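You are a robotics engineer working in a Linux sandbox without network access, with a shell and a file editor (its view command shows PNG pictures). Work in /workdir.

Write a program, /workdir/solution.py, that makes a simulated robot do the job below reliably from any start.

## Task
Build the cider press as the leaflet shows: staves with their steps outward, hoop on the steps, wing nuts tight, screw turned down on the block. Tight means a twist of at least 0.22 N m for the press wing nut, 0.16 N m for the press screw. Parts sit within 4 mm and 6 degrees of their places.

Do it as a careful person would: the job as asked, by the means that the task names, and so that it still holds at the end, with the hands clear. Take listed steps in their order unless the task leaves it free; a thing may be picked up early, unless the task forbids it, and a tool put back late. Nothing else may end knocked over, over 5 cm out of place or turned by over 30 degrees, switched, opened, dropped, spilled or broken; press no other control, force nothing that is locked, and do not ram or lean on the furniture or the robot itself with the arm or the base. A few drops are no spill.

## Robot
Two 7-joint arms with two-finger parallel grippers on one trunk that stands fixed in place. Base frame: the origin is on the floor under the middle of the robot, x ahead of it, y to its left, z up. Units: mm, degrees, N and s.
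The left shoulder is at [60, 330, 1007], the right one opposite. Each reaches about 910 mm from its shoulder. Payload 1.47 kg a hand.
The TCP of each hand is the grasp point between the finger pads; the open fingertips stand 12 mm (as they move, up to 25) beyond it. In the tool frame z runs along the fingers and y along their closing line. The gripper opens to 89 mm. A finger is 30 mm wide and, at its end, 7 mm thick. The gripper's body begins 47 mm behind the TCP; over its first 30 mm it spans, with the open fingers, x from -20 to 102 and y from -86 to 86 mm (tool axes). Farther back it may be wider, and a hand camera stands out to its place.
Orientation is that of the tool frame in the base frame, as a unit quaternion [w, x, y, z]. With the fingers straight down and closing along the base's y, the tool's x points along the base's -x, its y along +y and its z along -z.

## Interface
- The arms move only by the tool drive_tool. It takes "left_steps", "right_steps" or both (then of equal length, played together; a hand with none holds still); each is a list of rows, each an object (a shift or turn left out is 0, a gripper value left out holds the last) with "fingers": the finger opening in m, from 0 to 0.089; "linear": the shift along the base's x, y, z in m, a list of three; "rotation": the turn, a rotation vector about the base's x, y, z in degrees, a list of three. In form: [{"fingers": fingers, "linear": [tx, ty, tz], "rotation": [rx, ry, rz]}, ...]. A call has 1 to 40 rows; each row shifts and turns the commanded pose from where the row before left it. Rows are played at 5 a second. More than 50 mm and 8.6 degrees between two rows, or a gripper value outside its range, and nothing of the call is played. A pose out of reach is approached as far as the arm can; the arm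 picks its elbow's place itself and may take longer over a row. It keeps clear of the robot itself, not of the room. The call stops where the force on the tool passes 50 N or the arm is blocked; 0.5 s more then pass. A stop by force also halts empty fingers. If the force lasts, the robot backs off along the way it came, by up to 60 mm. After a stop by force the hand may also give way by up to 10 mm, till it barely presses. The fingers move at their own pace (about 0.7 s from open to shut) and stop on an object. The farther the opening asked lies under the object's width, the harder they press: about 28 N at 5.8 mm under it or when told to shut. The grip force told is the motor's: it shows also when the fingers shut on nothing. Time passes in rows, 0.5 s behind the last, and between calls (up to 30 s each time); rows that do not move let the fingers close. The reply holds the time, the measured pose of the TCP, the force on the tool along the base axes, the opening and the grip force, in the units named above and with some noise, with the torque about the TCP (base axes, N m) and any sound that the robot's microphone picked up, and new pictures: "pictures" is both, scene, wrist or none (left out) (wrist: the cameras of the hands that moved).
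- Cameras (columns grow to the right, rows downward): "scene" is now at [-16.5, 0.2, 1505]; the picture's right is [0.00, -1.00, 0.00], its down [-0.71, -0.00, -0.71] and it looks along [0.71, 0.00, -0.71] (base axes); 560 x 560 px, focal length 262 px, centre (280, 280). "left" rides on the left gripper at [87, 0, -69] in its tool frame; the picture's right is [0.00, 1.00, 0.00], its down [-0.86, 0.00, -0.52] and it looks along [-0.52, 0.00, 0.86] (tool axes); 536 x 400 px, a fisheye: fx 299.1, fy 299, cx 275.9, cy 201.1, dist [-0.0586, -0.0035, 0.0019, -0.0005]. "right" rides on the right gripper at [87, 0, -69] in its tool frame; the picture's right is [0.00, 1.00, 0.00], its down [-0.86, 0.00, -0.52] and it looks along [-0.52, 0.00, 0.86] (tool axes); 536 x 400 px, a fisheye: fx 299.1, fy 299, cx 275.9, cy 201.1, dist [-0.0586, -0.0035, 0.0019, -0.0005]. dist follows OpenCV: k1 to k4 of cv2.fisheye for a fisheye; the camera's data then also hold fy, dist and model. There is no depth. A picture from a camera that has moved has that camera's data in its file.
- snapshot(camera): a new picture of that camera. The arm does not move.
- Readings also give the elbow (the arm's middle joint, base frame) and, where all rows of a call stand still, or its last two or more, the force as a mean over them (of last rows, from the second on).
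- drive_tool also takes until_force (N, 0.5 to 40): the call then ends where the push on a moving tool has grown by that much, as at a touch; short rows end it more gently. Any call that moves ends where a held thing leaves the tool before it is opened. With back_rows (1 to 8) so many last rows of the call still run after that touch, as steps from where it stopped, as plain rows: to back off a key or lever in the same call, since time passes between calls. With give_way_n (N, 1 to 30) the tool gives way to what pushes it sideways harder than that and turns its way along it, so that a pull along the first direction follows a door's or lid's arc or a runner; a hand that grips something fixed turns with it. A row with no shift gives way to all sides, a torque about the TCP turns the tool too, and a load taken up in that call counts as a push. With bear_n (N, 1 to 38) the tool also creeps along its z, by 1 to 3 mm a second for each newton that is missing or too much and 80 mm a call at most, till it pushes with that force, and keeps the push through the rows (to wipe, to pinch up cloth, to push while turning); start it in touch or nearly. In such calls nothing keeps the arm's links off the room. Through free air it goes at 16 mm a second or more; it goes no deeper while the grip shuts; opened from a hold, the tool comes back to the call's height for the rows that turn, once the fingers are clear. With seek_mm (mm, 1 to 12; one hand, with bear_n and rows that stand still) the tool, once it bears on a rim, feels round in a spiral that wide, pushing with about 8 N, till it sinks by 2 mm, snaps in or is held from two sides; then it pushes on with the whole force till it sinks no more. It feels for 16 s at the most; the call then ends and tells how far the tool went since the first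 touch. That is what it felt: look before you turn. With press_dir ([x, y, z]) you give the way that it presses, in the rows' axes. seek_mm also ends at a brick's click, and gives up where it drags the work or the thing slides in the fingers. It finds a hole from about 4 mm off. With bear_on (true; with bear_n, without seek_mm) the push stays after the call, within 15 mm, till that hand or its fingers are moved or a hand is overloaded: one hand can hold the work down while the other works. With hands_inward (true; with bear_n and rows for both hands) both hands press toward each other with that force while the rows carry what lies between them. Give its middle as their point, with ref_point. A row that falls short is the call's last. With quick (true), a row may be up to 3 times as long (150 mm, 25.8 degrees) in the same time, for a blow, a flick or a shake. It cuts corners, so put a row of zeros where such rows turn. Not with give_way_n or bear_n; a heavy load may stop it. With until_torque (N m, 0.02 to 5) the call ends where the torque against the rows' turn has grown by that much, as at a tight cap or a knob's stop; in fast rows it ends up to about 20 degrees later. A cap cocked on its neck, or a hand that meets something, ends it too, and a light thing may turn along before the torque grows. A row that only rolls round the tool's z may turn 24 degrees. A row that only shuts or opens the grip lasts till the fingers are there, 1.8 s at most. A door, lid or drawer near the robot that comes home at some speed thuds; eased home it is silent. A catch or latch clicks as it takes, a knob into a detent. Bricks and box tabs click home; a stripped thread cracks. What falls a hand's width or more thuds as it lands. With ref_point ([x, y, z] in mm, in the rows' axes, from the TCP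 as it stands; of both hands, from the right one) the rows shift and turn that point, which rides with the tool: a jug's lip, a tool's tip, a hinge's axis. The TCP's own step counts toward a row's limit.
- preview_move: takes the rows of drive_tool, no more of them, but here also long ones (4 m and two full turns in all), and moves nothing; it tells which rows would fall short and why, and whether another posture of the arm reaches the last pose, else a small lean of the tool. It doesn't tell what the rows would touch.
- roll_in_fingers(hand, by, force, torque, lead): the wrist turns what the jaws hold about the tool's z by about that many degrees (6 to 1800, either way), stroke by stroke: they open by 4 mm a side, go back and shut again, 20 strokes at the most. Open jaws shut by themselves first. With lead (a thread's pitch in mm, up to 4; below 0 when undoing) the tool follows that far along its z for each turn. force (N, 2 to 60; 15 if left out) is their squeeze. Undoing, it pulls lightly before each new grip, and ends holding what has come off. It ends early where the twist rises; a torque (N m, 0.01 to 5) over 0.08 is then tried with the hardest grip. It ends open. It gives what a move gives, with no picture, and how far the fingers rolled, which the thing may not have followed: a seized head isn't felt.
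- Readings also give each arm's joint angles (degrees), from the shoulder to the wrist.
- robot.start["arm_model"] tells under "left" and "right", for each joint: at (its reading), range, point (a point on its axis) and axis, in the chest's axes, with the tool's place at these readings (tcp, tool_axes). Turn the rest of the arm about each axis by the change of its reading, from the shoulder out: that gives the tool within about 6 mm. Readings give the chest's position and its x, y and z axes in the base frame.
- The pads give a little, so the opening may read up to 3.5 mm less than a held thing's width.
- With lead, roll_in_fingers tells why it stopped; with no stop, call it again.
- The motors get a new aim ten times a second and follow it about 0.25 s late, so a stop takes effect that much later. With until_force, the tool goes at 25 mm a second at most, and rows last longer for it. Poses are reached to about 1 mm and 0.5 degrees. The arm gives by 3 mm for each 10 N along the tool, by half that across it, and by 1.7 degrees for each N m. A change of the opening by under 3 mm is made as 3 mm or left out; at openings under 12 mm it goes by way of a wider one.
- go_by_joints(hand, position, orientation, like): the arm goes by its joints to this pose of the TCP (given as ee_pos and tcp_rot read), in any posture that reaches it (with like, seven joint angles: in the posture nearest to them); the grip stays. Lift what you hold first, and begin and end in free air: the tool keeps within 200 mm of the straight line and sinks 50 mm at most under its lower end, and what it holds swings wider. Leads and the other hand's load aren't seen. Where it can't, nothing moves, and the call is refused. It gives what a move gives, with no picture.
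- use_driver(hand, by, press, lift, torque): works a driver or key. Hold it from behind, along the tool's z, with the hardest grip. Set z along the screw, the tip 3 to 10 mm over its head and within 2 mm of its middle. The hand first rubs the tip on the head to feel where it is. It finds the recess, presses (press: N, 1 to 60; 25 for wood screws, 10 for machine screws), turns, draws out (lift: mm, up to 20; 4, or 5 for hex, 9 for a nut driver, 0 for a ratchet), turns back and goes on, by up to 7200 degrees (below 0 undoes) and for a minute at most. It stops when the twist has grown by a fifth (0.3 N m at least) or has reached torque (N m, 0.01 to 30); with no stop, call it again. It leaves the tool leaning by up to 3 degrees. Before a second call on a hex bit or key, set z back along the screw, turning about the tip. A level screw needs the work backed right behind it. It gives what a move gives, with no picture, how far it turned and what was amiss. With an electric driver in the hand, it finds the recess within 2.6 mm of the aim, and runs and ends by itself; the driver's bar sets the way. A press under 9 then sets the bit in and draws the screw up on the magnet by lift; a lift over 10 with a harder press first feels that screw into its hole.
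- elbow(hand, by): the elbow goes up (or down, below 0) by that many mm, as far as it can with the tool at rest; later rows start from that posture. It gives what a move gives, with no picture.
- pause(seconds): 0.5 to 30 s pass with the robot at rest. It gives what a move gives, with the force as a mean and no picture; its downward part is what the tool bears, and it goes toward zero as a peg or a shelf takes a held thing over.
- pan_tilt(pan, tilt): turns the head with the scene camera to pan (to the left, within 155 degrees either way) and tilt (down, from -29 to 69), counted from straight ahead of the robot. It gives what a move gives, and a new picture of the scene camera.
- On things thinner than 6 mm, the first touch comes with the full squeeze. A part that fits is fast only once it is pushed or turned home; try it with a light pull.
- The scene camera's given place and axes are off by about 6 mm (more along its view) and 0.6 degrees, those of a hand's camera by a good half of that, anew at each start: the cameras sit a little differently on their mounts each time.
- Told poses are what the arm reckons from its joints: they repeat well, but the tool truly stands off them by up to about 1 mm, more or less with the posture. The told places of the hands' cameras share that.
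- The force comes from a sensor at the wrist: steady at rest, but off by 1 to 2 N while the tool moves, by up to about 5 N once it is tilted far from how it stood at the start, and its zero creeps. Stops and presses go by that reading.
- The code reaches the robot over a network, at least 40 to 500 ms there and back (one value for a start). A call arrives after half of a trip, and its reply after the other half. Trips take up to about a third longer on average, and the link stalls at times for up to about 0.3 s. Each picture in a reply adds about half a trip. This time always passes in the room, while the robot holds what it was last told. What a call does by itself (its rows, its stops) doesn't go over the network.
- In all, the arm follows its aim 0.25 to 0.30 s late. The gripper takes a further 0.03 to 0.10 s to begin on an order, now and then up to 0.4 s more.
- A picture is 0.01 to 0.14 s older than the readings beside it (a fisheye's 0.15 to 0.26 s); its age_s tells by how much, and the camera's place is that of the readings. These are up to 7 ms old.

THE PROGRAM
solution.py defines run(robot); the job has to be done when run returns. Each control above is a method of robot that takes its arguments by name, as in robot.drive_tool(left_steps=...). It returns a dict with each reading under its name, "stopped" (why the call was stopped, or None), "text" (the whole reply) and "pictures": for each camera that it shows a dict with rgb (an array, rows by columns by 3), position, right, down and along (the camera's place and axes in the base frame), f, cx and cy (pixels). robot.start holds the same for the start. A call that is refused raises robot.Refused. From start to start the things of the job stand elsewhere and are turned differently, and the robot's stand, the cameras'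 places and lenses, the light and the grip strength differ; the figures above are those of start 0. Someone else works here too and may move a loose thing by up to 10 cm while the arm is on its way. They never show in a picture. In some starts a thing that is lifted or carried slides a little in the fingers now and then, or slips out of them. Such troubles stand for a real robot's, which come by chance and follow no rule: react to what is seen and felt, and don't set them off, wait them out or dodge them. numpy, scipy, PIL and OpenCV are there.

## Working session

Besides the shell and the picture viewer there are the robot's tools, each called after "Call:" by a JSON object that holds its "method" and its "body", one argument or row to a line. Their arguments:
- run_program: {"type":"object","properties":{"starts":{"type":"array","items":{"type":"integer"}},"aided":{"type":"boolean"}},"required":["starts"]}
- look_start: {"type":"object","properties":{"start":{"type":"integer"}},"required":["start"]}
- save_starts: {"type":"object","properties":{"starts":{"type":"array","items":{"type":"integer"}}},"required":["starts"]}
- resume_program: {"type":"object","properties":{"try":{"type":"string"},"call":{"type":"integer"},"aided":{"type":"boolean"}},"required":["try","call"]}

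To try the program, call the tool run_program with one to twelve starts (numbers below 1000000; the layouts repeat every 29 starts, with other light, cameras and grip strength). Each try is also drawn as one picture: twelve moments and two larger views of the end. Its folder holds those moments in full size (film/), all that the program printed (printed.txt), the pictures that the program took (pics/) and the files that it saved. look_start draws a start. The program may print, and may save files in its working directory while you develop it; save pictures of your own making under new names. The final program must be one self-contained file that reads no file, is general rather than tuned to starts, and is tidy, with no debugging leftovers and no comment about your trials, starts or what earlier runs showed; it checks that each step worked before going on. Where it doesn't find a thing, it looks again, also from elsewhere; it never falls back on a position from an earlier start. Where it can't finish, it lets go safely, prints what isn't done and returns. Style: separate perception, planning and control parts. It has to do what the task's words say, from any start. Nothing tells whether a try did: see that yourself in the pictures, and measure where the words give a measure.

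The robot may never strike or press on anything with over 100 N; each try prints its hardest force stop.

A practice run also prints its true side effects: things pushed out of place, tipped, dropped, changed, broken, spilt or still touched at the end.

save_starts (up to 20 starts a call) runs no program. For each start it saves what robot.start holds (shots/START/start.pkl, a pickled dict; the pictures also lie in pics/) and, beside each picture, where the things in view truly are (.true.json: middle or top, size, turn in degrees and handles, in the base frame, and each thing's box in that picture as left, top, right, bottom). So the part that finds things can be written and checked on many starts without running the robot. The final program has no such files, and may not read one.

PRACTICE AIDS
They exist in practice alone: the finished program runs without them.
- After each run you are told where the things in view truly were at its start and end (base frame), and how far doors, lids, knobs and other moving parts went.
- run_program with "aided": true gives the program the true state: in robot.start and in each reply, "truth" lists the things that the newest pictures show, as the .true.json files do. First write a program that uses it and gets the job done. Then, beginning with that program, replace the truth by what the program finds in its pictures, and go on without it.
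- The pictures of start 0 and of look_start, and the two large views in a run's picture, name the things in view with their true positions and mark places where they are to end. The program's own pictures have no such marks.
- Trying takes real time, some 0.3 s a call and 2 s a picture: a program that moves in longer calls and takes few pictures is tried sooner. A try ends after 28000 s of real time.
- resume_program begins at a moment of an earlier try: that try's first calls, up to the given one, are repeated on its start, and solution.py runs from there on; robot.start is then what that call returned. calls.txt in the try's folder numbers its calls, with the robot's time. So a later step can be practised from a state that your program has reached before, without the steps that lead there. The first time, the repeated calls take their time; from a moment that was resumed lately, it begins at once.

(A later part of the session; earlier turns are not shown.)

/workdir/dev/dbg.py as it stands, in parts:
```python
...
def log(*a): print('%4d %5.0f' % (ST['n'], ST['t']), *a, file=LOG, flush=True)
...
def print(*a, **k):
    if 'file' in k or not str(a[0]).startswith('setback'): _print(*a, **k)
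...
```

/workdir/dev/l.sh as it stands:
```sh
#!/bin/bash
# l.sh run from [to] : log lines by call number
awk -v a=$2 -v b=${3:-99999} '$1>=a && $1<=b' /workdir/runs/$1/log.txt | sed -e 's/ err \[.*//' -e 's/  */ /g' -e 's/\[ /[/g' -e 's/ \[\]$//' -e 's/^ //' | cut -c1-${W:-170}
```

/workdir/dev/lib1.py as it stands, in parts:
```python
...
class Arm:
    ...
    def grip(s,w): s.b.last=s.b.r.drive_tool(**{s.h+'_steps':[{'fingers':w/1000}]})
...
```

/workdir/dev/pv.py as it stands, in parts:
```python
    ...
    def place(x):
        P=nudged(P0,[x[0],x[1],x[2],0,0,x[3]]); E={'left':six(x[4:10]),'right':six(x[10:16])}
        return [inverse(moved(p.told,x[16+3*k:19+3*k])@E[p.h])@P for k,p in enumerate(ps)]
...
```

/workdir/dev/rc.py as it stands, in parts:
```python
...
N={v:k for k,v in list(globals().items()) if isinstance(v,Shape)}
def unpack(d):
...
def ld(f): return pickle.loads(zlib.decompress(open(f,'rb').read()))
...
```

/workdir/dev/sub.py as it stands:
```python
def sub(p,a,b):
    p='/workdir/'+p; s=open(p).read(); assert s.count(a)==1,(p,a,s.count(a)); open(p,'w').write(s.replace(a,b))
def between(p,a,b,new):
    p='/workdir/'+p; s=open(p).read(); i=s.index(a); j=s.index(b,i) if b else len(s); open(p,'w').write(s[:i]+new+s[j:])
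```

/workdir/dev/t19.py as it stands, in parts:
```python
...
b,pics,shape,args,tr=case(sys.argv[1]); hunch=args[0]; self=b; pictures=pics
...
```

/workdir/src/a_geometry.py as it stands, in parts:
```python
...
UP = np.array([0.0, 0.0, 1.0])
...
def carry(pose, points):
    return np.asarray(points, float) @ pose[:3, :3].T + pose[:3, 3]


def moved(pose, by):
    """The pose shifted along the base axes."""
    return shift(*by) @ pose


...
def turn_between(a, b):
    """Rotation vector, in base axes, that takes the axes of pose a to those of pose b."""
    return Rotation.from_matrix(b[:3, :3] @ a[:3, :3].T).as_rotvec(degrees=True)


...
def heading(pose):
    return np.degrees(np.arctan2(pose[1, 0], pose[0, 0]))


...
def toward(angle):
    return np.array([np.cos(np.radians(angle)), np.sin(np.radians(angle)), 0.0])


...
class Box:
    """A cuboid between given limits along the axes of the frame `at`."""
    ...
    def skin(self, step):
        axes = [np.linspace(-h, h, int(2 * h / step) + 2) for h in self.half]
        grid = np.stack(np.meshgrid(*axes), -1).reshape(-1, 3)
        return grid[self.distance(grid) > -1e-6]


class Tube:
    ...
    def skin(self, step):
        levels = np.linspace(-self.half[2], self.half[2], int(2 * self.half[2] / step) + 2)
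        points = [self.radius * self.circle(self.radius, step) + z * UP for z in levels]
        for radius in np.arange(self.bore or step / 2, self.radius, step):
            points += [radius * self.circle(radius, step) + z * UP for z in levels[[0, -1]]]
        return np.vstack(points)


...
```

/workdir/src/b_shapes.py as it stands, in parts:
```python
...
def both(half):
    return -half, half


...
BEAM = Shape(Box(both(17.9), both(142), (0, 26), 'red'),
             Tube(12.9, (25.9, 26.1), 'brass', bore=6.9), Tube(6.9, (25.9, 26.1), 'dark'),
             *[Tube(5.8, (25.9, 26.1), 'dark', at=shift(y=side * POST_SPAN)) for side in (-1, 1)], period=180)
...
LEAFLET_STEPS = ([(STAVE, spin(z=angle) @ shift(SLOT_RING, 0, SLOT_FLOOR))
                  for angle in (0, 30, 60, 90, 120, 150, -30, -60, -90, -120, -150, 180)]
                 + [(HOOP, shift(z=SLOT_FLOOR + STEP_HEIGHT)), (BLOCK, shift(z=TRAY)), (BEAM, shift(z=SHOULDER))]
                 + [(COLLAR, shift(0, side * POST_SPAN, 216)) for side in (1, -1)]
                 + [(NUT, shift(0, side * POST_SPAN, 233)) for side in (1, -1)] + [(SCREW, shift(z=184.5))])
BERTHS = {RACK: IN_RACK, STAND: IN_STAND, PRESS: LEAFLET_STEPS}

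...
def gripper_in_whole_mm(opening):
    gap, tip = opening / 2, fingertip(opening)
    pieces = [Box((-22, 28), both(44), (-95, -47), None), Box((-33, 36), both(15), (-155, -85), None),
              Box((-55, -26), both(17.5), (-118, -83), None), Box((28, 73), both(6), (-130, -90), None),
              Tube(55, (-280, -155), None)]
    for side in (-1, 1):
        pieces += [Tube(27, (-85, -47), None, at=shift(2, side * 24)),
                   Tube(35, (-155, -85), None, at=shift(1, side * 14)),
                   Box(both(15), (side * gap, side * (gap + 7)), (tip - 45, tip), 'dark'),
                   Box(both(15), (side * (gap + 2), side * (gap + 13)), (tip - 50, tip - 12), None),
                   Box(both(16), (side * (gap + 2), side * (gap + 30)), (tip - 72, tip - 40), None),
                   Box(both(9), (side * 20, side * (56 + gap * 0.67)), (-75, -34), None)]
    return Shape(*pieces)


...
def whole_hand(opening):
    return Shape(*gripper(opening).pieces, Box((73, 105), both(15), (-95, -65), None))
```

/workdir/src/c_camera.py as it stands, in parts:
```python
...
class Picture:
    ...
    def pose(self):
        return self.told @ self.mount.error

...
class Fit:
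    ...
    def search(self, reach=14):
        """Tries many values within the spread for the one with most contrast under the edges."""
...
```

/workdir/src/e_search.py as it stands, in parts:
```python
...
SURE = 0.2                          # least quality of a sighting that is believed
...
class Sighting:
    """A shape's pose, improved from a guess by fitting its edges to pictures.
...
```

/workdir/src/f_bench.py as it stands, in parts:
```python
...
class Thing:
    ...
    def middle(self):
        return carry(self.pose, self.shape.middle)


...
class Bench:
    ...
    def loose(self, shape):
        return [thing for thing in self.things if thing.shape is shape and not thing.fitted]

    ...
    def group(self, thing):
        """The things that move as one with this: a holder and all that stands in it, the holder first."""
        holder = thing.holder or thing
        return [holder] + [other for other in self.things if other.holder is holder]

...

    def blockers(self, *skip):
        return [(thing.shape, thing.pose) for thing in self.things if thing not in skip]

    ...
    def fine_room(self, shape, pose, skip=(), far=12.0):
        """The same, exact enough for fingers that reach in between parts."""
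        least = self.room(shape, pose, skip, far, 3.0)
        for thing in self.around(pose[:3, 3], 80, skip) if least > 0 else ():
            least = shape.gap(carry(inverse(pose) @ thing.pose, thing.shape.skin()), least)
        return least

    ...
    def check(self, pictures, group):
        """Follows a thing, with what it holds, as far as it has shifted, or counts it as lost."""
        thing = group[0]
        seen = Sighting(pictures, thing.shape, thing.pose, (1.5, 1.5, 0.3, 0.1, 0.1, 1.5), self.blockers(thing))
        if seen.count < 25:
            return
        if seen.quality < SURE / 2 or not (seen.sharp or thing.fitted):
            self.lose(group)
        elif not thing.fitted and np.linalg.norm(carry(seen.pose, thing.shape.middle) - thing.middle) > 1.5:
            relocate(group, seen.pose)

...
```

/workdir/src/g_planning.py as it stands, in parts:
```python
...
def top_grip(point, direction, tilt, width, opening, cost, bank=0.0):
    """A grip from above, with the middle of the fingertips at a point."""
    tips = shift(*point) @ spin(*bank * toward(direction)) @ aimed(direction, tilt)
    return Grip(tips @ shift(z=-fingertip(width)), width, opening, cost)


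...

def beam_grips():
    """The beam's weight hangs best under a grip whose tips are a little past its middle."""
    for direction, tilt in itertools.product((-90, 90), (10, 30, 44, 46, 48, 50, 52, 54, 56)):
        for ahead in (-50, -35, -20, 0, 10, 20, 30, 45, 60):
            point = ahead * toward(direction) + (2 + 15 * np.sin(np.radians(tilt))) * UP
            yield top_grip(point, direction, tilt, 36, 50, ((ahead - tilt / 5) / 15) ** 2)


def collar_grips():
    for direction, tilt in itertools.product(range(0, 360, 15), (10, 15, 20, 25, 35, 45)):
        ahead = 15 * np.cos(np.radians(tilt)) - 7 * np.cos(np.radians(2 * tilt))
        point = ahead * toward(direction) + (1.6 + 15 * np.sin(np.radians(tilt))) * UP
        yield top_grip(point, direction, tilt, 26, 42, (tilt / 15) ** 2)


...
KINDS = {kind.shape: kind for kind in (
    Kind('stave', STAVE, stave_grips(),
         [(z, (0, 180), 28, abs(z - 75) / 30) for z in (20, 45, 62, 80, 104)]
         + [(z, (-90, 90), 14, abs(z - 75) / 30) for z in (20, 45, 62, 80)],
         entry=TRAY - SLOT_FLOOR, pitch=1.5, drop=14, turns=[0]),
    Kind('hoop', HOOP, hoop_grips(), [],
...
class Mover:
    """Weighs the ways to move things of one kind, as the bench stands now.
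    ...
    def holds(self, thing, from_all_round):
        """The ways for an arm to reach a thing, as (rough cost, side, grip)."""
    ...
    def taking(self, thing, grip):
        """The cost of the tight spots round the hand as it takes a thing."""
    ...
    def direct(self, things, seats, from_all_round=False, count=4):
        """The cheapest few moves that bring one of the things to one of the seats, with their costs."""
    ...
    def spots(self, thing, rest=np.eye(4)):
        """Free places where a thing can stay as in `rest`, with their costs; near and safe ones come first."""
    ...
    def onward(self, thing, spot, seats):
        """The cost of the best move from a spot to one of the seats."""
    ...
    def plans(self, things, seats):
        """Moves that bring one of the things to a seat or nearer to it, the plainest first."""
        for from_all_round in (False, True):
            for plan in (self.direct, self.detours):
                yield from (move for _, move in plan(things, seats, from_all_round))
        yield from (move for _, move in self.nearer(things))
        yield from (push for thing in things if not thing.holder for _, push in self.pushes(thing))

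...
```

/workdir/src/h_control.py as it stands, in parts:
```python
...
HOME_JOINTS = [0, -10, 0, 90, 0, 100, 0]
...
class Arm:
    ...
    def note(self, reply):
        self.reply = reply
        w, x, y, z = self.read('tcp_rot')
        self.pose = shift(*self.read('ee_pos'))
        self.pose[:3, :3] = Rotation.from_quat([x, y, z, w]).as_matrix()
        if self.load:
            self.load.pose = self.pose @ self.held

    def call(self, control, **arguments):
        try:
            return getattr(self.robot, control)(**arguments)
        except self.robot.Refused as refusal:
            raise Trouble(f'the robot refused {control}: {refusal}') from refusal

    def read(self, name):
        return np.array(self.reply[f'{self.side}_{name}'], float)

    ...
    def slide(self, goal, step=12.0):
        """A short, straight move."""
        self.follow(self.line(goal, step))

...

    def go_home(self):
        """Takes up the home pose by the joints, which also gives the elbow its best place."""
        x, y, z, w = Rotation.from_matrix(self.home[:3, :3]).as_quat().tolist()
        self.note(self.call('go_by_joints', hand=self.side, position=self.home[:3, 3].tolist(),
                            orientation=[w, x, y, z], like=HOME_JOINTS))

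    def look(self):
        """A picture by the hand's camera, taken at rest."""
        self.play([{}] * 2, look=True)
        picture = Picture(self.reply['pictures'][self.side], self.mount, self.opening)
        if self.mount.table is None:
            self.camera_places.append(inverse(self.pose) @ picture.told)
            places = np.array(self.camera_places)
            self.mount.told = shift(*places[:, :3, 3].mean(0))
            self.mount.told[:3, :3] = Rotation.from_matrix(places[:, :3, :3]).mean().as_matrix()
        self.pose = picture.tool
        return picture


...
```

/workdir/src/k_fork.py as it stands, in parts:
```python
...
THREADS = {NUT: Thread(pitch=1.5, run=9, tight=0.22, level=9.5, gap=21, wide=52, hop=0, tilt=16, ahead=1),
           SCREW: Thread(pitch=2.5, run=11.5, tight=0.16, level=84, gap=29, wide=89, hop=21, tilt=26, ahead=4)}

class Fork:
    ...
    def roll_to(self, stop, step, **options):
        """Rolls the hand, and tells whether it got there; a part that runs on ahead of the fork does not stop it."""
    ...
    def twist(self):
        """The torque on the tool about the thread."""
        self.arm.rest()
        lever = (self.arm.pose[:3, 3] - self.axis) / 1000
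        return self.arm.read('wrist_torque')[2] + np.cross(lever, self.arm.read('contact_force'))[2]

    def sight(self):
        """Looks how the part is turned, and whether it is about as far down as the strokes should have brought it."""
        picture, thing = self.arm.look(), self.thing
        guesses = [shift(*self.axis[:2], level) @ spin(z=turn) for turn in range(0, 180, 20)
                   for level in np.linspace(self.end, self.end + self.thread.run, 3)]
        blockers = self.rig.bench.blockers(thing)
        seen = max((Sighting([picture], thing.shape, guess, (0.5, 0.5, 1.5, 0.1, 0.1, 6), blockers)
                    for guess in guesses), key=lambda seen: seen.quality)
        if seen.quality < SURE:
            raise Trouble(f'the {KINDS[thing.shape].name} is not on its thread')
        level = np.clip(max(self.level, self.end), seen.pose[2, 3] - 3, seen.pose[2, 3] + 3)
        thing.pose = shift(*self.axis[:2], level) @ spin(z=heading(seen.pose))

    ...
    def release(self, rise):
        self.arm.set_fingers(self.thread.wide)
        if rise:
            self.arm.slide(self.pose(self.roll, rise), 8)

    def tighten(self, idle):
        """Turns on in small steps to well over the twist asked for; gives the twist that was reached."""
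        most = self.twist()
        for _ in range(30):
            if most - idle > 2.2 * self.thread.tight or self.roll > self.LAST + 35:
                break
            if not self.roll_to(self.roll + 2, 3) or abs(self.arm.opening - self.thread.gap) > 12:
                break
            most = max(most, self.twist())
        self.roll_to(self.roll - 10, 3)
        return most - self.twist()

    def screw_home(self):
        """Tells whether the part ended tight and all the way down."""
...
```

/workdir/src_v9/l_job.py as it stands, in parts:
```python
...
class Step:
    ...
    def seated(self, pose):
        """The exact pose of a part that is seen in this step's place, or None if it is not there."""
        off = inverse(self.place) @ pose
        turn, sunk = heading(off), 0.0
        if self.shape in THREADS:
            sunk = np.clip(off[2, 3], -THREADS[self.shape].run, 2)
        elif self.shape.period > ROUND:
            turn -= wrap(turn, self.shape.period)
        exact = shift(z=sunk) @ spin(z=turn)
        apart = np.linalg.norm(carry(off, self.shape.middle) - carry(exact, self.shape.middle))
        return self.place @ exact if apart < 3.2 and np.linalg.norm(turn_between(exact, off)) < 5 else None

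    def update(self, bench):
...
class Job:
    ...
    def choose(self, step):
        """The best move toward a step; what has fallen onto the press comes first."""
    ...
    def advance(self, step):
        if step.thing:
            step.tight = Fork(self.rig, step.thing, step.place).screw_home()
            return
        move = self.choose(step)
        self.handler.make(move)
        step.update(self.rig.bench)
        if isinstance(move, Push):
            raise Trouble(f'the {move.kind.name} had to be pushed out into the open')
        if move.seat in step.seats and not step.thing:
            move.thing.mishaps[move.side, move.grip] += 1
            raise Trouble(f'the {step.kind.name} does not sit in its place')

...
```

View /workdir/v/a.png

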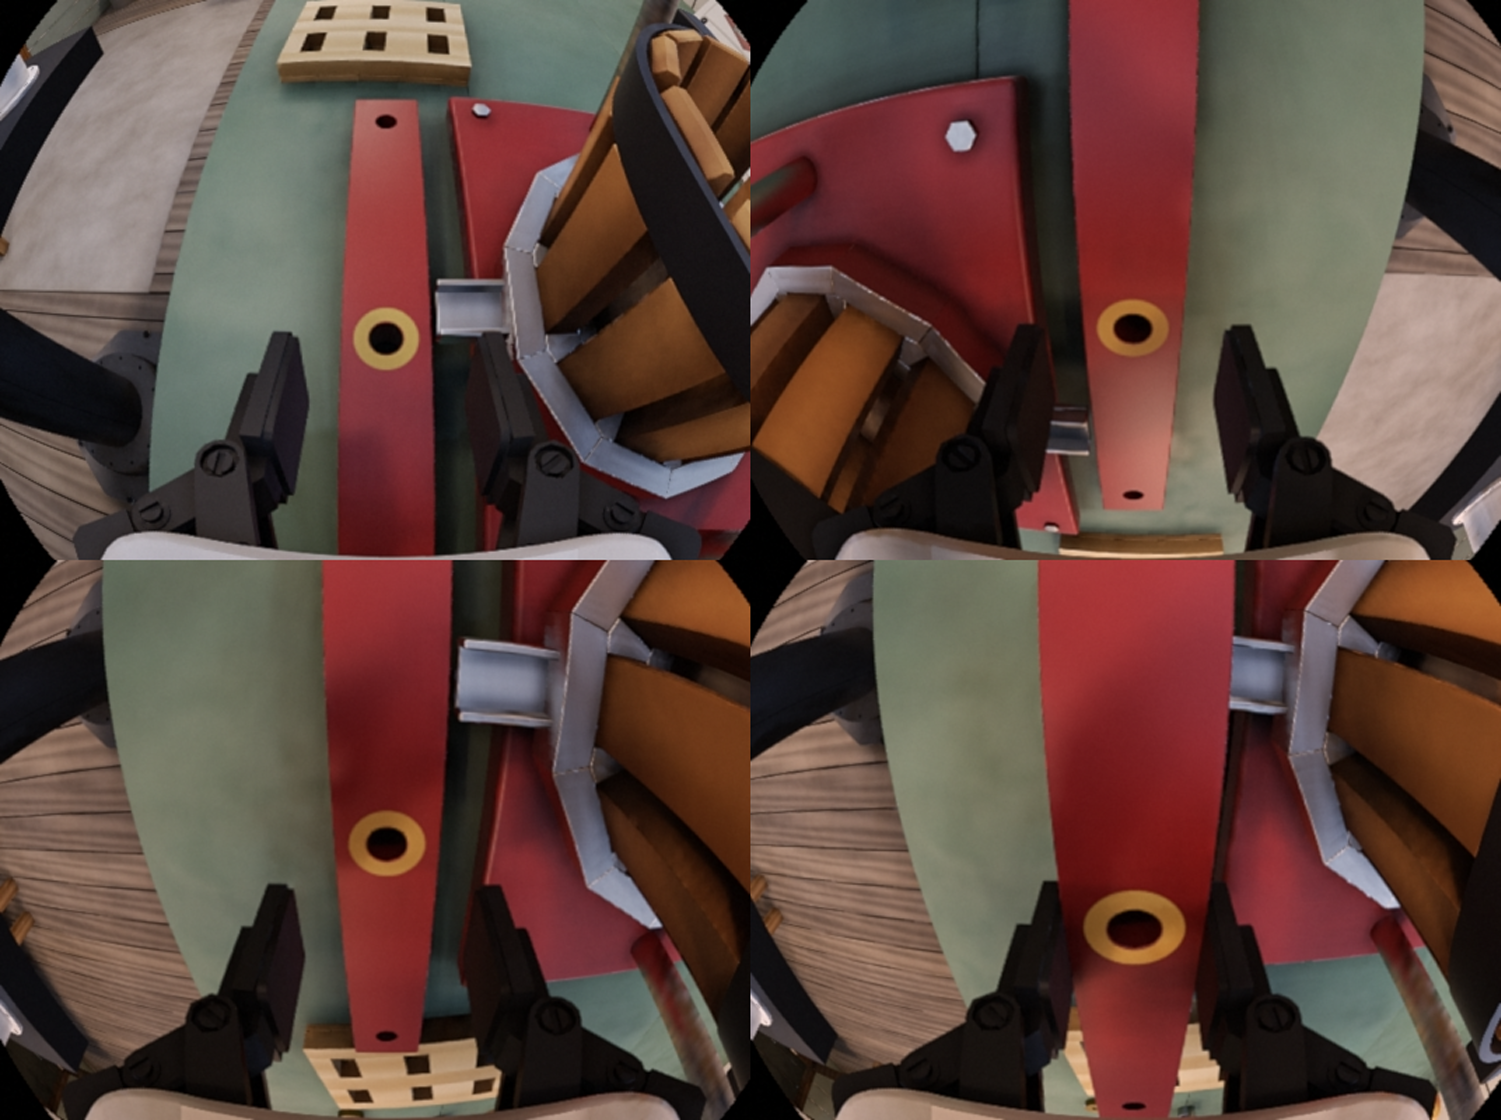

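```bash
cd /workdir; W=150 dev/l.sh 031_start32 688 688 | grep 'STAVE' | sed 's/ d \[.*\] s/ s/' | head -14; echo; W=190 dev/l.sh 031_start40 690 717 | tail -32; echo; W=190 dev/l.sh 031_start33 269 290 | grep -v ' see ' | head -24
```

```text
688 1355 see STAVE 11 s0.66 a0.69 n453 at [684.1 -25.2 819.4] lean0
688 1355 see STAVE 11 s0.69 a0.74 n498 at [674.3 10.6 819.5] lean0
688 1355 see STAVE 11 s0.65 a0.78 n419 at [709.7 71.3 820.2] lean0
688 1355 see STAVE 11 s0.64 a0.62 n211 at [780. -50.7 820.2] lean0
688 1355 see STAVE 11 s0.68 a0.59 n119 at [806.3 45.2 820.5] lean0
688 1355 see STAVE 11 s0.69 a0.73 n461 at [683.2 45.4 819.6] lean0
688 1355 see STAVE 11 s0.74 a0.39 n98 at [806.1 -26. 820.4] lean0
688 1355 see STAVE 11 s0.42 a0.17 n87 at [819.9 7.9 820.6] lean0
688 1355 lose STAVE [814.9 10.2 820.6]
688 1355 see STAVE 11 s0.64 a0.83 n470 at [709.5 -51.1 819.9] lean0
688 1355 see STAVE 11 s0.66 a0.62 n338 at [744.5 -60.5 820.5] lean0
688 1355 see STAVE 11 s0.63 a0.78 n390 at [744.3 80. 820.1] lean0
688 1355 see STAVE 11 s0.57 a0.44 n155 at [779.5 71.8 820.8] lean0

690 1479 > l [738.7 134.3 996.7] F [-0.4, -0.6, -0.3] M [0.13, 0.01, 0.18] w 22.4
691 1480 > l [738.7 134.3 996.7] F [-0.4, -0.3, -0.2] M [0.13, 0.01, 0.17] w 22.4
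692 1482 > l [738.4 133.6 996.2] F [-0.3, -0.8, -0.7] M [0.14, -0.07, 0.07] w 25.6
693 1484 > l [738.6 134.7 996.4] F [-0.4, 0.1, -0.5] M [0.06, -0.07, 0.05] w 21.6 ['stopped in r: the held thing left the tool; the commanded p']
694 1485 > l [738.6 134.8 996.5] F [0.0, 0.2, 0.4] M [0.11, -0.03, 0.19] w 22.4
695 1486 > l [738.6 134.7 996.9] F [-0.7, 0.5, 0.1] M [0.09, -0.01, 0.2] w 22.8 ['stopped in r: the held thing left the tool; the commanded p']
696 1488 > l [739.4 132.8 997. ] F [2.9, -0.9, 0.8] M [0.13, -0.01, 0.27] w 24.4 ['stopped in r: the held thing left the tool; the commanded p']
697 1489 > l [739.4 132.7 997. ] F [3.5, -1.3, 1.0] M [0.07, 0.05, 0.47] w 24.0
698 1490 > l [739.4 132.6 997. ] F [3.5, -1.4, 1.0] M [0.04, 0.0, 0.46] w 24.0
699 1491 > l [739.4 132.9 997. ] F [2.7, -0.9, 0.9] M [-0.12, -0.06, 0.63] w 24.4
700 1492 > l [739.4 132.9 997. ] F [4.2, -0.9, 0.8] M [-0.04, -0.08, 0.52] w 24.4
701 1494 > l [739.4 133.2 996.9] F [3.3, 0.4, 0.4] M [-0.08, -0.07, 0.58] w 25.2
702 1495 > l [739.4 133.1 996.9] F [4.8, 0.0, 0.1] M [0.07, 0.02, 0.47] w 25.2
703 1496 > l [739.1 133.4 996.9] F [2.3, 0.2, 1.2] M [0.02, 0.1, 0.63] w 26.0
704 1497 > l [739.1 133.4 996.9] F [2.3, 0.1, 1.1] M [0.08, 0.06, 0.55] w 26.0
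705 1499 > l [739.2 133.6 996.9] F [4.1, 0.3, 0.3] M [0.03, 0.03, 0.52] w 26.4
706 1500 > l [739.2 133.6 996.9] F [5.0, 0.0, 0.1] M [0.14, 0.06, 0.47] w 26.4
707 1501 > l [739.2 133.9 996.9] F [4.8, 0.4, -0.2] M [-0.02, -0.11, 0.56] w 27.2
708 1502 > l [739.2 133.8 996.9] F [4.7, 0.8, -0.2] M [-0.06, -0.14, 0.51] w 27.2
709 1504 > l [739.2 133.7 996.8] F [4.9, 0.3, 0.1] M [-0.03, -0.06, 0.6] w 28.1
710 1505 > l [739.2 133.7 996.8] F [3.6, 0.2, 0.7] M [0.15, 0.09, 0.5] w 28.1
711 1506 > l [739.5 134.3 996.8] F [2.3, 1.4, 0.6] M [0.01, -0.01, 0.64] w 28.8
712 1507 > l [739.5 134.3 996.8] F [2.3, 1.6, 0.5] M [-0.06, -0.12, 0.6] w 28.8
713 1509 > l [739.7 131.9 997.1] F [4.7, -1.0, 1.3] M [0.03, 0.03, 0.55] w 23.6
714 1510 > l [739.7 131.9 997.1] F [4.8, -1.0, 1.3] M [0.03, 0.02, 0.54] w 23.6
714 1510 tighten -> 0.043
717 1515 !! screw_home Trouble('the wing nut is not on its thread')
717 1515 !! TROUBLE Trouble('the wing nut is not on its thread')
717 1515 == review real 1823

269 654 can_make -> True
269 654 take stave left [666.8 283.7 806.7] lean0 to [745.2 -60. 760.6] e20 h-85>0 tilt35>35 w8 drop0 st532/597 real 961
275 667 > l [667.3 294.3 873. ] F [-0.4, -0.3, -0.8] M [-0.03, -0.04, 0.02] w 19.9
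277 670 > l [667.4 294.8 898.8] F [0.1, -0.4, -0.6] M [0.03, 0.02, -0.04] w 7.9
280 674 check_load -> held [0.8 0. 0.1]
280 674 take -> w 7.9 q [125. -51. -115. 91. -11. 59. -81.]
281 674 > preview_move ['left hand would fall short: row 3, 5 (row 3: joint 1 at its end (1 is at the shoulder); short by 10.0 mm and 4.0 degrees; another posture of the arm reaches the last
282 674 > preview_move ['left hand would fall short: row 5 (row 5: joint 1 at its end (1 is at the shoulder); short by 13.0 mm and 3.0 degrees; another posture of the arm reaches the last po
283 674 > preview_move ['left hand would fall short: row 5 (row 5: joint 1 at its end (1 is at the shoulder); short by 15.0 mm and 2.0 degrees; another posture of the arm reaches the last po
284 674 > preview_move ['left hand would fall short: row 4 (row 4: joint 1 at its end (1 is at the shoulder); short by 20.0 mm and 1.0 degrees; another posture of the arm reaches the last po
284 674 !! set_down NoWay('the left arm has no free way')
284 674 !! TROUBLE NoWay('the left arm has no free way')
284 674 == review real 1020
284 674 put_away
285 693 > l [667.7 294. 929.4] F [0.3, -0.5, -0.8] M [0.02, 0.04, -0.04] w 7.9
288 697 check_load -> held [0.8 0. 0.1]
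289 697 can_make -> True
290 697 can_make -> True
```

```bash
cd /workdir; ls runs/031_start42/state* | tail -9; cat > dev/t34.py <<'E'
exec(open('/workdir/dev/rc.py').read())
b=unpack(ld(sys.argv[1])['bench']); th=b.loose(BEAM)[0]; print(th.middle,heading(th.pose))
st=Step(BEAM,b.press.pose@LEAFLET_STEPS[14][1]); M=Mover(b,KINDS[BEAM])
for fr in (False,True):
    H=M.holds(th,fr); print('holds',len(H),'takeable',sum(M.taking(th,g)<np.inf for _,_,g in H))
t=time.time(); sp=list(M.spots(th)); print('spots',len(sp),time.time()-t)
for c,s in sp:
    on=M.onward(th,s,st.seats); d=M.direct([th],[s],False,1)
    if on<np.inf or (abs(s.pose[1,3])<100): print(s.pose[:2,3],round(heading(s.pose)),'onward %.1f'%on,'first',[round(c,1) for c,_ in d])
E
timeout 500 python3 dev/t34.py runs/031_start42/state1062.pkl | head -40
```

```text
runs/031_start42/state0840.pkl
runs/031_start42/state0850.pkl
runs/031_start42/state0909.pkl
runs/031_start42/state0916.pkl
runs/031_start42/state0972.pkl
runs/031_start42/state0979.pkl
runs/031_start42/state1038.pkl
runs/031_start42/state1062.pkl
runs/031_start42/state1085.pkl
[744.53 319.54 751.64] 29.898434277752123
holds 0 takeable 0
holds 68 takeable 56
spots 64 0.8185100555419922
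[745. 440.] 30 onward 13.3 first []
[710. 440.] 30 onward 18.1 first []
[710. 440.] 60 onward 27.4 first []
[675. 440.] 30 onward 13.7 first []
[675. 440.] 60 onward 13.7 first []
[745. 480.] 0 onward 13.2 first []
[745. 480.] 30 onward 12.1 first []
[745. 480.] 60 onward 12.1 first []
[745. 480.] 90 onward 12.1 first []
[745. 480.] 150 onward 12.2 first []
[710. 480.] 0 onward 12.1 first []
[710. 480.] 30 onward 13.7 first []
[710. 480.] 60 onward 13.7 first []
[710. 480.] 90 onward 14.8 first []
[675. 480.] 0 onward 12.1 first []
[675. 480.] 30 onward 12.1 first []
[675. 480.] 60 onward 13.2 first []
[675. 480.] 90 onward 13.8 first []
[640. 480.] 30 onward 12.1 first []
[640. 480.] 60 onward 12.1 first []
[745. 520.] 0 onward 13.0 first []
[745. 520.] 30 onward 13.5 first []
[745. 520.] 60 onward 12.1 first []
[745. 520.] 90 onward 12.1 first []
[745. 520.] 150 onward 12.1 first []
[710. 520.] 0 onward 12.1 first []
[710. 520.] 30 onward 12.1 first []
[710. 520.] 60 onward 12.1 first []
[710. 520.] 90 onward 12.1 first []
[675. 520.] 0 onward 12.1 first []
[675. 520.] 30 onward 12.1 first []
[675. 520.] 60 onward 12.1 first []
[675. 520.] 90 onward 12.1 first []
[675. 520.] 120 onward 12.1 first []
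[640. 520.] 30 onward 12.1 first []
[640. 520.] 60 onward 12.1 first []
```

```bash
cd /workdir; cat runs/031_*/log.txt | grep 'take ->' | sed -e 's/.*q \[//' -e 's/\]//' | python3 -c "
import sys,numpy as np
q=np.array([[float(x) for x in l.split()] for l in sys.stdin]); print(len(q))
np.set_printoptions(suppress=True,linewidth=160)
for k in range(7): print('J%d'%(k+1),np.percentile(q[:,k],[0,2,10,50,90,98,100]))
print(q[(abs(q[:,0])>90)|(abs(q[:,2])>90)])"; grep -c 'would fall short' runs/031_*/log.txt | sed 's/.*start//'| tr '\n' ' '; grep -h 'would fall short' runs/031_*/log.txt | sed -e 's/.*(row [0-9]*: //' -e 's/[;(].*//' | sort | uniq -c; grep -h -A0 'tighten ->' runs/031_*/log.txt | awk '{printf "%s ",$NF}'; echo; grep -h 'sight level' runs/031_*/log.txt | awk '{printf "%s>%s/%s ",$5,$7,$9}' | tr -d ')'; echo;  grep -h 'enter ->' runs/031_*/log.txt | awk '{print $5}' | sort | uniq -c
```

```text
201
J1 [-160. -132.  -34.    2.   36.  125.  142.]
J2 [-61. -58.  18.  38.  52.  62.  80.]
J3 [-152. -115.  -47.   11.   41.  120.  140.]
J4 [ 43.  54.  59.  89. 116. 134. 146.]
J5 [-99. -59. -40.  14.  60.  68.  95.]
J6 [ -3.  10.  30.  66. 110. 116. 118.]
J7 [-176. -175. -130.  -89.  114.  128.  176.]
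[[ 125.  -51. -115.   91.  -11.   59.  -81.]
 [ 142.  -61. -116.  123.   10.    2.  -88.]
 [ 136.  -58. -135.   74.  -20.   70. -109.]
 [-154.  -54.  140.   80.   66.   54.  -83.]
 [-132.  -58.  120.  100.   54.   34.    9.]
 [-145.  -49.  140.   90.   67.   45.  -77.]
 [ 141.  -61. -115.  125.    9.    3.  -89.]
 [ 140.  -28. -152.  121.  -26.   15.    7.]
 [-146.  -48.  138.   92.   68.   44.  -76.]
 [  93.   29.  -65.  131.   38.    4.    2.]
 [-160.  -61.  140.   65.   65.   64.  -89.]]
31/log.txt:0 32/log.txt:0 33/log.txt:4 38/log.txt:0 39/log.txt:0 40/log.txt:0 42/log.txt:0 43/log.txt:0 44/log.txt:0 45/log.txt:0       4 joint 1 at its end 
0.437 -- 0.531 -- 0.935 -- 0.291 -- 0.507 -- 0.538 -- 0.807 -- 0.639 -- 0.739 -- 0.796 -- 0.606 -- 0.511 -- 0.943 -- 0.545 -- 0.542 -- 0.870 -- 0.043 -- 0.519 -- 0.514 -- 0.820 -- 0.732 -- 0.364 -- 0.725 -- 0.426 -- 0.514 -- 0.743 -- 0.494 -- 0.536 -- 1.057 
972.7>972.7/964.5 963.5>964.5/964.5 972.9>972.7/964.5 963.5>964.5/964.5 923.0>923.0/913.5 907.9>913.5/913.5 972.8>972.8/964.6 963.6>964.6/964.6 964.6>964.6/964.6 964.5>964.6/964.6 973.7>973.1/964.6 964.0>964.6/964.6 924.3>923.3/913.6 908.2>913.6/913.6 973.5>973.5/964.6 964.3>964.6/964.6 973.4>973.4/964.6 964.2>964.6/964.6 924.9>924.9/913.6 909.8>913.6/913.6 972.6>971.9/964.2 962.7>964.2/964.2 972.7>972.7/964.2 963.6>964.2/964.2 924.4>924.4/913.2 909.3>913.2/913.2 972.1>972.1/964.1 962.9>964.1/964.1 972.6>972.6/964.0 963.4>964.0/964.0 924.1>924.1/913.0 909.0>913.0/913.0 972.5>972.5/964.1 963.3>964.1/964.1 964.0>964.1/964.1 972.5>972.5/964.1 963.3>964.1/964.1 924.7>924.7/913.1 909.6>913.1/913.1 971.8>971.8/963.8 962.7>963.8/963.8 972.8>972.8/963.7 963.5>963.7/963.7 923.6>923.6/912.8 908.4>912.8/912.8 972.8>972.7/964.3 963.5>964.3/964.3 972.8>972.8/964.4 963.6>964.4/964.4 923.8>923.8/913.3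 908.7>913.3/913.3 972.5>972.5/964.2 963.3>964.2/964.2 973.4>973.4/964.2 964.2>964.2/964.2 924.3>924.3/913.2 909.1>913.2/913.2 
      3 False
    194 True
```

```bash
cd /workdir; W=200 dev/l.sh 031_start33 240 269 | grep -v ' see \|> [lr] ' | head; W=200 dev/l.sh 031_start42 779 803 | grep -v ' see ' | head; ls runs/031_start40/pics | wc -l; python3 - <<'E'
import re,glob
# calls per insertion: how many probes the hole search took
import collections
H=collections.defaultdict(list)
for f in glob.glob('/workdir/runs/031_*/log.txt'):
    kind=None;n=0
    for l in open(f):
        m=re.search(r' take (\w+)',l)
        if m: kind=m.group(1)
        if 'check_load ->' in l: n=0
        if '   > ' in l: n+=1
        if 'enter ->' in l: H[kind].append(n)
for k,v in H.items(): print(k,sorted(collections.Counter(v).items()))
E
```

```text
247 600 check_load -> held [0.4 0. -0.4]
247 600 take -> w 7.9 q [-17. 35. 42. 86. -39. 78. 128.]
248 600 carry [639. -244. 785.] [650. -172. 809.] [672. -97. 838.] [710. -26. 865.] [753. -26. 836.] [780. -51. 799.]
252 617 check_load -> held [0.4 0. -0.4]
262 637 enter -> True h12.7
262 637 lower -> h12.7
265 642 set_down -> [-0.1 0.3 -0.7 0.1 -0.4 0.4]
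265 642 == step 8 STAVE real 952
269 654 can_make -> True
269 654 take stave left [666.8 283.7 806.7] lean0 to [745.2 -60. 760.6] e20 h-85>0 tilt35>35 w8 drop0 st532/597 real 961
779 1578 > l [599.9 116.9 811.9] F [-0.4, -0.7, 0.2] M [0.08, -0.04, -0.01] w 0.0
801 1609 !! TROUBLE Trouble('the robot refused go_by_joints: it found no way there; nothing moved')
801 1609 == review real 2104
362
stave [(1, 70), (2, 35), (3, 5), (4, 6), (6, 1), (9, 4), (15, 1)]
hoop [(1, 10)]
block [(1, 10)]
crossbeam [(1, 5), (2, 1), (4, 2), (7, 1)]
collar [(1, 14), (2, 4)]
wing [(1, 8), (2, 9), (8, 1), (9, 1)]
screw [(1, 7), (2, 2)]
```

```bash
cd /workdir; cat > /tmp/e3.py <<'E'
exec(open('dev/sub.py').read())
sub('src/b_shapes.py','''                   Box(both(15), (side * (gap + 2), side * (gap + 13)), (tip - 50, tip - 12), None),
''','''                   Box(both(15), (side * (gap + 2), side * (gap + 13)), (tip - 50, tip - 12), None),
                   Box(both(7), (side * (gap + 2), side * (gap + 13.5)), (tip - 30, tip - 7), None),
''')
between('src/g_planning.py','def beam_grips','def collar_grips','''def beam_grips():
    """The beam's weight hangs best under a grip whose tips are a little past its middle."""
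    for direction, tilt in itertools.product((-90, 90), (10, 30, 44, 46, 48, 50, 52, 54, 56)):
        for ahead, opening in itertools.product((-50, -35, -20, 0, 10, 20, 30, 45, 60), (48, 42)):
            point = ahead * toward(direction) + (2 + 15 * np.sin(np.radians(tilt))) * UP
            yield top_grip(point, direction, tilt, 36, opening, ((ahead - tilt / 5) / 15) ** 2 + (48 - opening) / 8)


''')
sub('src/f_bench.py','''    def blockers(self, *skip):''','''    def ground(self):
        """Sets the things that seem to be just over or in the table's top exactly on it."""
        for thing in self.things:
            height = carry(thing.pose, thing.shape.skin(3.0))[:, 2].min() - self.height
            if thing.shape in KINDS and not thing.holder and height < 2.5:
                thing.pose = moved(thing.pose, -height * UP)

    def blockers(self, *skip):''')
between('src/f_bench.py','''        thing = group[0]
        seen = Sighting(pictures, thing.shape, thing.pose, (1.5''','''        if seen.quality < SURE / 2 or''','''        thing, blockers = group[0], self.blockers(group[0])
        seen = Sighting(pictures, thing.shape, thing.pose, (1.5, 1.5, 0.3, 0.1, 0.1, 1.5), blockers)
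        if thing.fitted and seen.quality < SURE:
            unmoved = Sighting(pictures, thing.shape, thing.pose, (0.2, 0.2, 0.2, 0.05, 0.05, 0.2), blockers)
            seen = max(seen, unmoved, key=lambda seen: seen.quality)
        if seen.count < 25:
            return
''')
sub('src/l_job.py','''        """The exact pose of a part that is seen in this step's place, or None if it is not there."""''',
 '''        """The exact pose of a part that is seen in this step's place, or None; it cannot be lower than its seat."""''')
sub('src/l_job.py','''        apart = np.linalg.norm(carry(off, self.shape.middle) - carry(exact, self.shape.middle))
        return self.place @ exact if apart < 3.2 and np.linalg.norm(turn_between(exact, off)) < 5 else None
''','''        x, y, z = carry(off, self.shape.middle) - carry(exact, self.shape.middle)
        apart = np.linalg.norm([x, y, z if z > 0 else z / 2.5])
        return self.place @ exact if apart < 3.2 and np.linalg.norm(turn_between(exact, off)) < 5 else None
''')
sub('src/l_job.py','''        move = self.choose(step)
''','''        self.rig.bench.ground()
        move = self.choose(step)
''')
between('src/h_control.py','''    def go_home(self):''','''    def look(self):''','''    def go_home(self):
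        """Takes up the home pose, if possible by the joints, which also gives the elbow its best place."""
        x, y, z, w = Rotation.from_matrix(self.home[:3, :3]).as_quat().tolist()
        try:
            self.note(self.call('go_by_joints', hand=self.side, position=self.home[:3, 3].tolist(),
                                orientation=[w, x, y, z], like=HOME_JOINTS))
        except Trouble:
            self.slide(self.home, 45)

''')
sub('src/k_fork.py','run=11.5','run=14')
sub('src/k_fork.py','''        self.roll_to(self.roll - 10, 3)
        return most - self.twist()
''','''        self.roll_to(self.roll - 10, 3)
        self.release(self.thread.hop)
        return most - self.twist()
''')
sub('src/k_fork.py','''        if seen.quality < SURE:
            raise''','''        if seen.quality < SURE and not seen.sharp:
            raise''')
E
python3 /tmp/e3.py && ./build.py && cat dev/pv.py | head -12 | cut -c1-160; grep -n 'KINDS' src/f_bench.py src/e_search.py
```

```text
# dev helpers on top of the src modules
import glob,pickle,json,sys,time
for f in sorted(glob.glob('/workdir/src/[a-z]_*.py')): exec(compile(open(f).read(),f,'exec'))
np.set_printoptions(suppress=True,precision=2,linewidth=170)
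def toolpose(rd,h):
    q=rd[h+'_tcp_rot']; T=shift(*rd[h+'_ee_pos']); T[:3,:3]=Rotation.from_quat(list(q[1:])+[q[0]]).as_matrix(); return T
def loadpics(run,names):
    mounts={'left':Mount(),'right':Mount()}; out={}; acc={'left':[],'right':[]}
    for n in names:
        d=pickle.load(open(f'/workdir/runs/{run}/{n}.pkl','rb')); rd=d['read']
        h=min(('left','right'),key=lambda h:np.linalg.norm(np.array(rd[h+'_ee_pos'])-d['pic']['position']))
        p=Picture(d['pic'],mounts[h],rd[h+'_grip_width']); p.h=h; p.truth=d.get('truth'); p.raw=d['pic']['rgb']; out[n]=p; acc[h].append(inverse(toolpose(rd,h))
src/f_bench.py:64:        return [thing for shape in KINDS for thing in self.loose(shape) if self.on_press(thing)]
src/f_bench.py:85:            if thing.shape in KINDS and not thing.holder and height < 2.5:
```

```bash
cd /workdir; cat > /tmp/e4.py <<'E'
exec(open('dev/sub.py').read())
sub('src/b_shapes.py','''BERTHS = {''','''PARTS = list(dict.fromkeys(shape for shape, _ in LEAFLET_STEPS))
BERTHS = {''')
for f in ('src/f_bench.py','src/i_lookout.py'):
    s=open(f).read(); open(f,'w').write(s.replace('in KINDS','in PARTS'))
E
python3 /tmp/e4.py; ./build.py; export OMP_NUM_THREADS=1 OPENBLAS_NUM_THREADS=1; (timeout 560 python3 dev/t32.py 031_start42 031_start32 031_start33 031_start44 029_start6 029_start17 > /tmp/o1.txt 2>&1 &); timeout 560 python3 dev/t32.py 031_start38 031_start39 031_start31 031_start40 031_start43 031_start45 > /tmp/o2.txt 2>&1; sleep 10; cat /tmp/o1.txt /tmp/o2.txt | sed 's/@[-0-9,]*//g'
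```

```text
031_start42 0:l-35 1:l-40 2:l15 3:r35 4:r35 5:r35 6:l30 7:r17 8:l35 9:l35 10:l35 11:r20 12:l25 13:r30 14:r56 15:l20 16:r20 17:l20 18:r28 19:r38 74s
031_start32 0:l-35 1:r17* 1:r40 2:l15 3:l35 4:r35 5:r35 6:l35 7:r17 8:l35 9:l35 10:l40 11:r20 12:l25 13:r30 14:l52 15:l20 16:r20 17:l20 18:r20 19:r38 151s
031_start33 0:l35 1:r35 2:l15 3:r35 4:r35 5:r35 6:l35 7:r17 8:l35 9:l35 10:l35 11:r20 12:l25 13:r30 14:l54 15:l20 16:r20 17:l20 18:r20 19:r38 71s
031_start38 0:l-40 1:l-40 2:l15 3:r35 4:r30 5:r35 6:l30 7:r17 8:l35 9:l35 10:l35 11:r20 12:l25 13:r30 14:l54 15:l20 16:r20 17:l20 18:r20 19:r33 76s
031_start39 0:l-40 1:r35 2:l15 3:r35 4:r35 5:r35 6:l40 7:r17 8:l35 9:l35 10:l35 11:r20 12:l25 13:r30 14:l54 15:l20 16:r20 17:l20 18:r20 19:r38 78s
031_start31 0:l-40 1:l-40 2:l15 3:r35 4:r35 5:r35 6:l30 7:r17 8:l35 9:r35 10:l35 11:r20 12:l25 13:r30 14:r56 15:l20 16:r20 17:l20 18:r20 19:r21 70s
031_start40 0:r35 1:r35 2:l15 3:r35 4:l35 5:r35 6:l35 7:r17 8:l35 9:l35 10:l35 11:r20 12:l25 13:r30 14:l54 15:l20 16:r20 17:l20 18:r20 19:r33 74s
031_start43 0:l-40 1:r40 2:l15 3:r35 4:r35 5:r35 6:l35 7:r17 8:r35 9:l35 10:l35 11:l17 12:l25 13:r30 14:l54 15:l20 16:r20 17:l20 18:r20 19:r33 68s
031_start45 0:l-35 1:r35 2:l15 3:r35 4:r35 5:r35 6:l35 7:r17 8:l35 9:l35 10:l35 11:r20 12:l25 13:r30 14:l54 15:l20 16:r20 17:l20 18:r20 19:r38 64s
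```

```bash
cd /workdir; grep -h 'take hoop' runs/031_*/log.txt | sed -e 's/.* e24//' -e 's/real.*//' | tr '\n' ';'; echo; grep -h 'take stave' runs/031_start32/log.txt | head -3 | cut -c1-170; cat /tmp/o1.txt | tail -3 | sed 's/@[-0-9,]*//g'; cat > dev/t35.py <<'E'
exec(open('/workdir/dev/rc.py').read())
for run,k in [(r,k) for r in sys.argv[1:] for k in (12,14)]:
    sh,pl=LEAFLET_STEPS[k]
    n=[l.split()[0] for l in open(f'/workdir/runs/{run}/log.txt') if f'== step {k} ' in l]
    for c in n:
        b=unpack(ld(f'/workdir/runs/{run}/state{int(c):04d}.pkl')['bench']); b.ground(); st=Step(sh,b.press.pose@pl); t=time.time()
        m=next(Mover(b,KINDS[sh]).plans(b.loose(sh),st.seats),None)
        if not isinstance(m,Move): print(run,c,m); continue
        a=m.thing.pose@m.grip.pose
        print(run,c,N[sh],m.side,'tilt%.0f open%d drop%.0f'%(np.degrees(np.arcsin(a[2,0])),m.grip.opening,m.drop),m.seat.pose[:3,3].round(),'room %.1f'%b.fine_room(whole_hand(m.grip.opening),a,[m.thing]),'%.0fs'%(time.time()-t),flush=True)
E
timeout 500 python3 dev/t35.py 031_start42 031_start38 031_start44
```

```text
 h-43>-40 tilt25>25 w5 drop18 st499/577 ; h39>40 tilt25>25 w5 drop18 st583/588 ; h40>40 tilt25>25 w5 drop18 st534/588 ; h-46>-70 tilt25>25 w5 drop18 st558/569 ; h41>40 tilt25>25 w5 drop18 st495/587 ; h-40>-40 tilt25>25 w5 drop18 st528/577 ; h-35>-40 tilt25>25 w5 drop18 st517/577 ; h13>40 tilt25>25 w5 drop18 st567/588 ; h-58>-70 tilt25>25 w5 drop18 st596/569 ; h16>40 tilt25>25 w5 drop18 st578/588 ;
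  43    75 take stave left [576.2 243.5 806.6] lean0 to [814.9  10.2 760.6] e20 h-1>-180 tilt-35>-35 w28 drop0 st617/625 real 263
  78   207 take stave right [ 691.  -218.4  806.6] lean0 to [ 675.  -400.   740.6] e0 h85>-90 tilt17>17 w8 drop0 st562/549 real 667
 103   253 take stave right [ 674.  -400.9  800.4] lean0 to [805.5  45.2 760.6] e20 h0>30 tilt40>40 w28 drop14 st393/612 real 741
031_start33 0:l35 1:r35 2:l15 3:r35 4:r35 5:r35 6:l35 7:r17 8:l35 9:l35 10:l35 11:r20 12:l25 13:r30 14:l54 15:l20 16:r20 17:l20 18:r20 19:r38 71s
031_start44 0:l-35 1:r17* 1:r40 2:l15 3:l35 4:r35 5:r35 6:l35 7:r17 8:l35 9:l35 10:l35 11:r20 12:l25 13:r30 14:l54 15:l20 16:r20 17:l20 18:r20 19:r38 146s
029_start6 0:r40 1:r40 2:l15 3:r35 4:l35 5:r35 6:l35 7:r17 8:l35 9:l35 10:l35 11:r20 12:l25 13:r30 14:l52 15:l20 16:r20 17:l20 18:r20 19:r21 72s
031_start42 649 HOOP left tilt25 open24 drop18 [745.  10. 856.] room 7.7 17s
031_start42 701 BEAM right tilt56 open48 drop10 [745.  10. 930.] room 1.8 2s
031_start42 768 BEAM right tilt56 open42 drop10 [745.  10. 930.] room 2.3 2s
031_start42 840 BEAM right tilt56 open42 drop16 [745.  10. 930.] room 2.5 1s
031_start42 909 BEAM right tilt56 open42 drop16 [745.  10. 930.] room 2.3 2s
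031_start42 972 BEAM right tilt56 open42 drop16 [745.  10. 930.] room 2.3 1s
031_start42 1038 BEAM right tilt56 open42 drop16 [745.  10. 930.] room 2.3 2s
031_start42 1062 BEAM left tilt54 open48 drop11 [745.  10. 930.] room 3.1 2s
031_start42 1085 BEAM left tilt54 open48 drop11 [745.  10. 930.] room 3.1 2s
031_start38 415 HOOP left tilt25 open24 drop18 [745.  10. 856.] room 7.7 17s
031_start38 467 BEAM left tilt54 open48 drop11 [745.  10. 930.] room 2.8 4s
031_start44 446 HOOP left tilt25 open24 drop18 [745.   9. 856.] room 7.7 13s
031_start44 498 BEAM left tilt54 open48 drop11 [745.   9. 930.] room 2.8 4s
```

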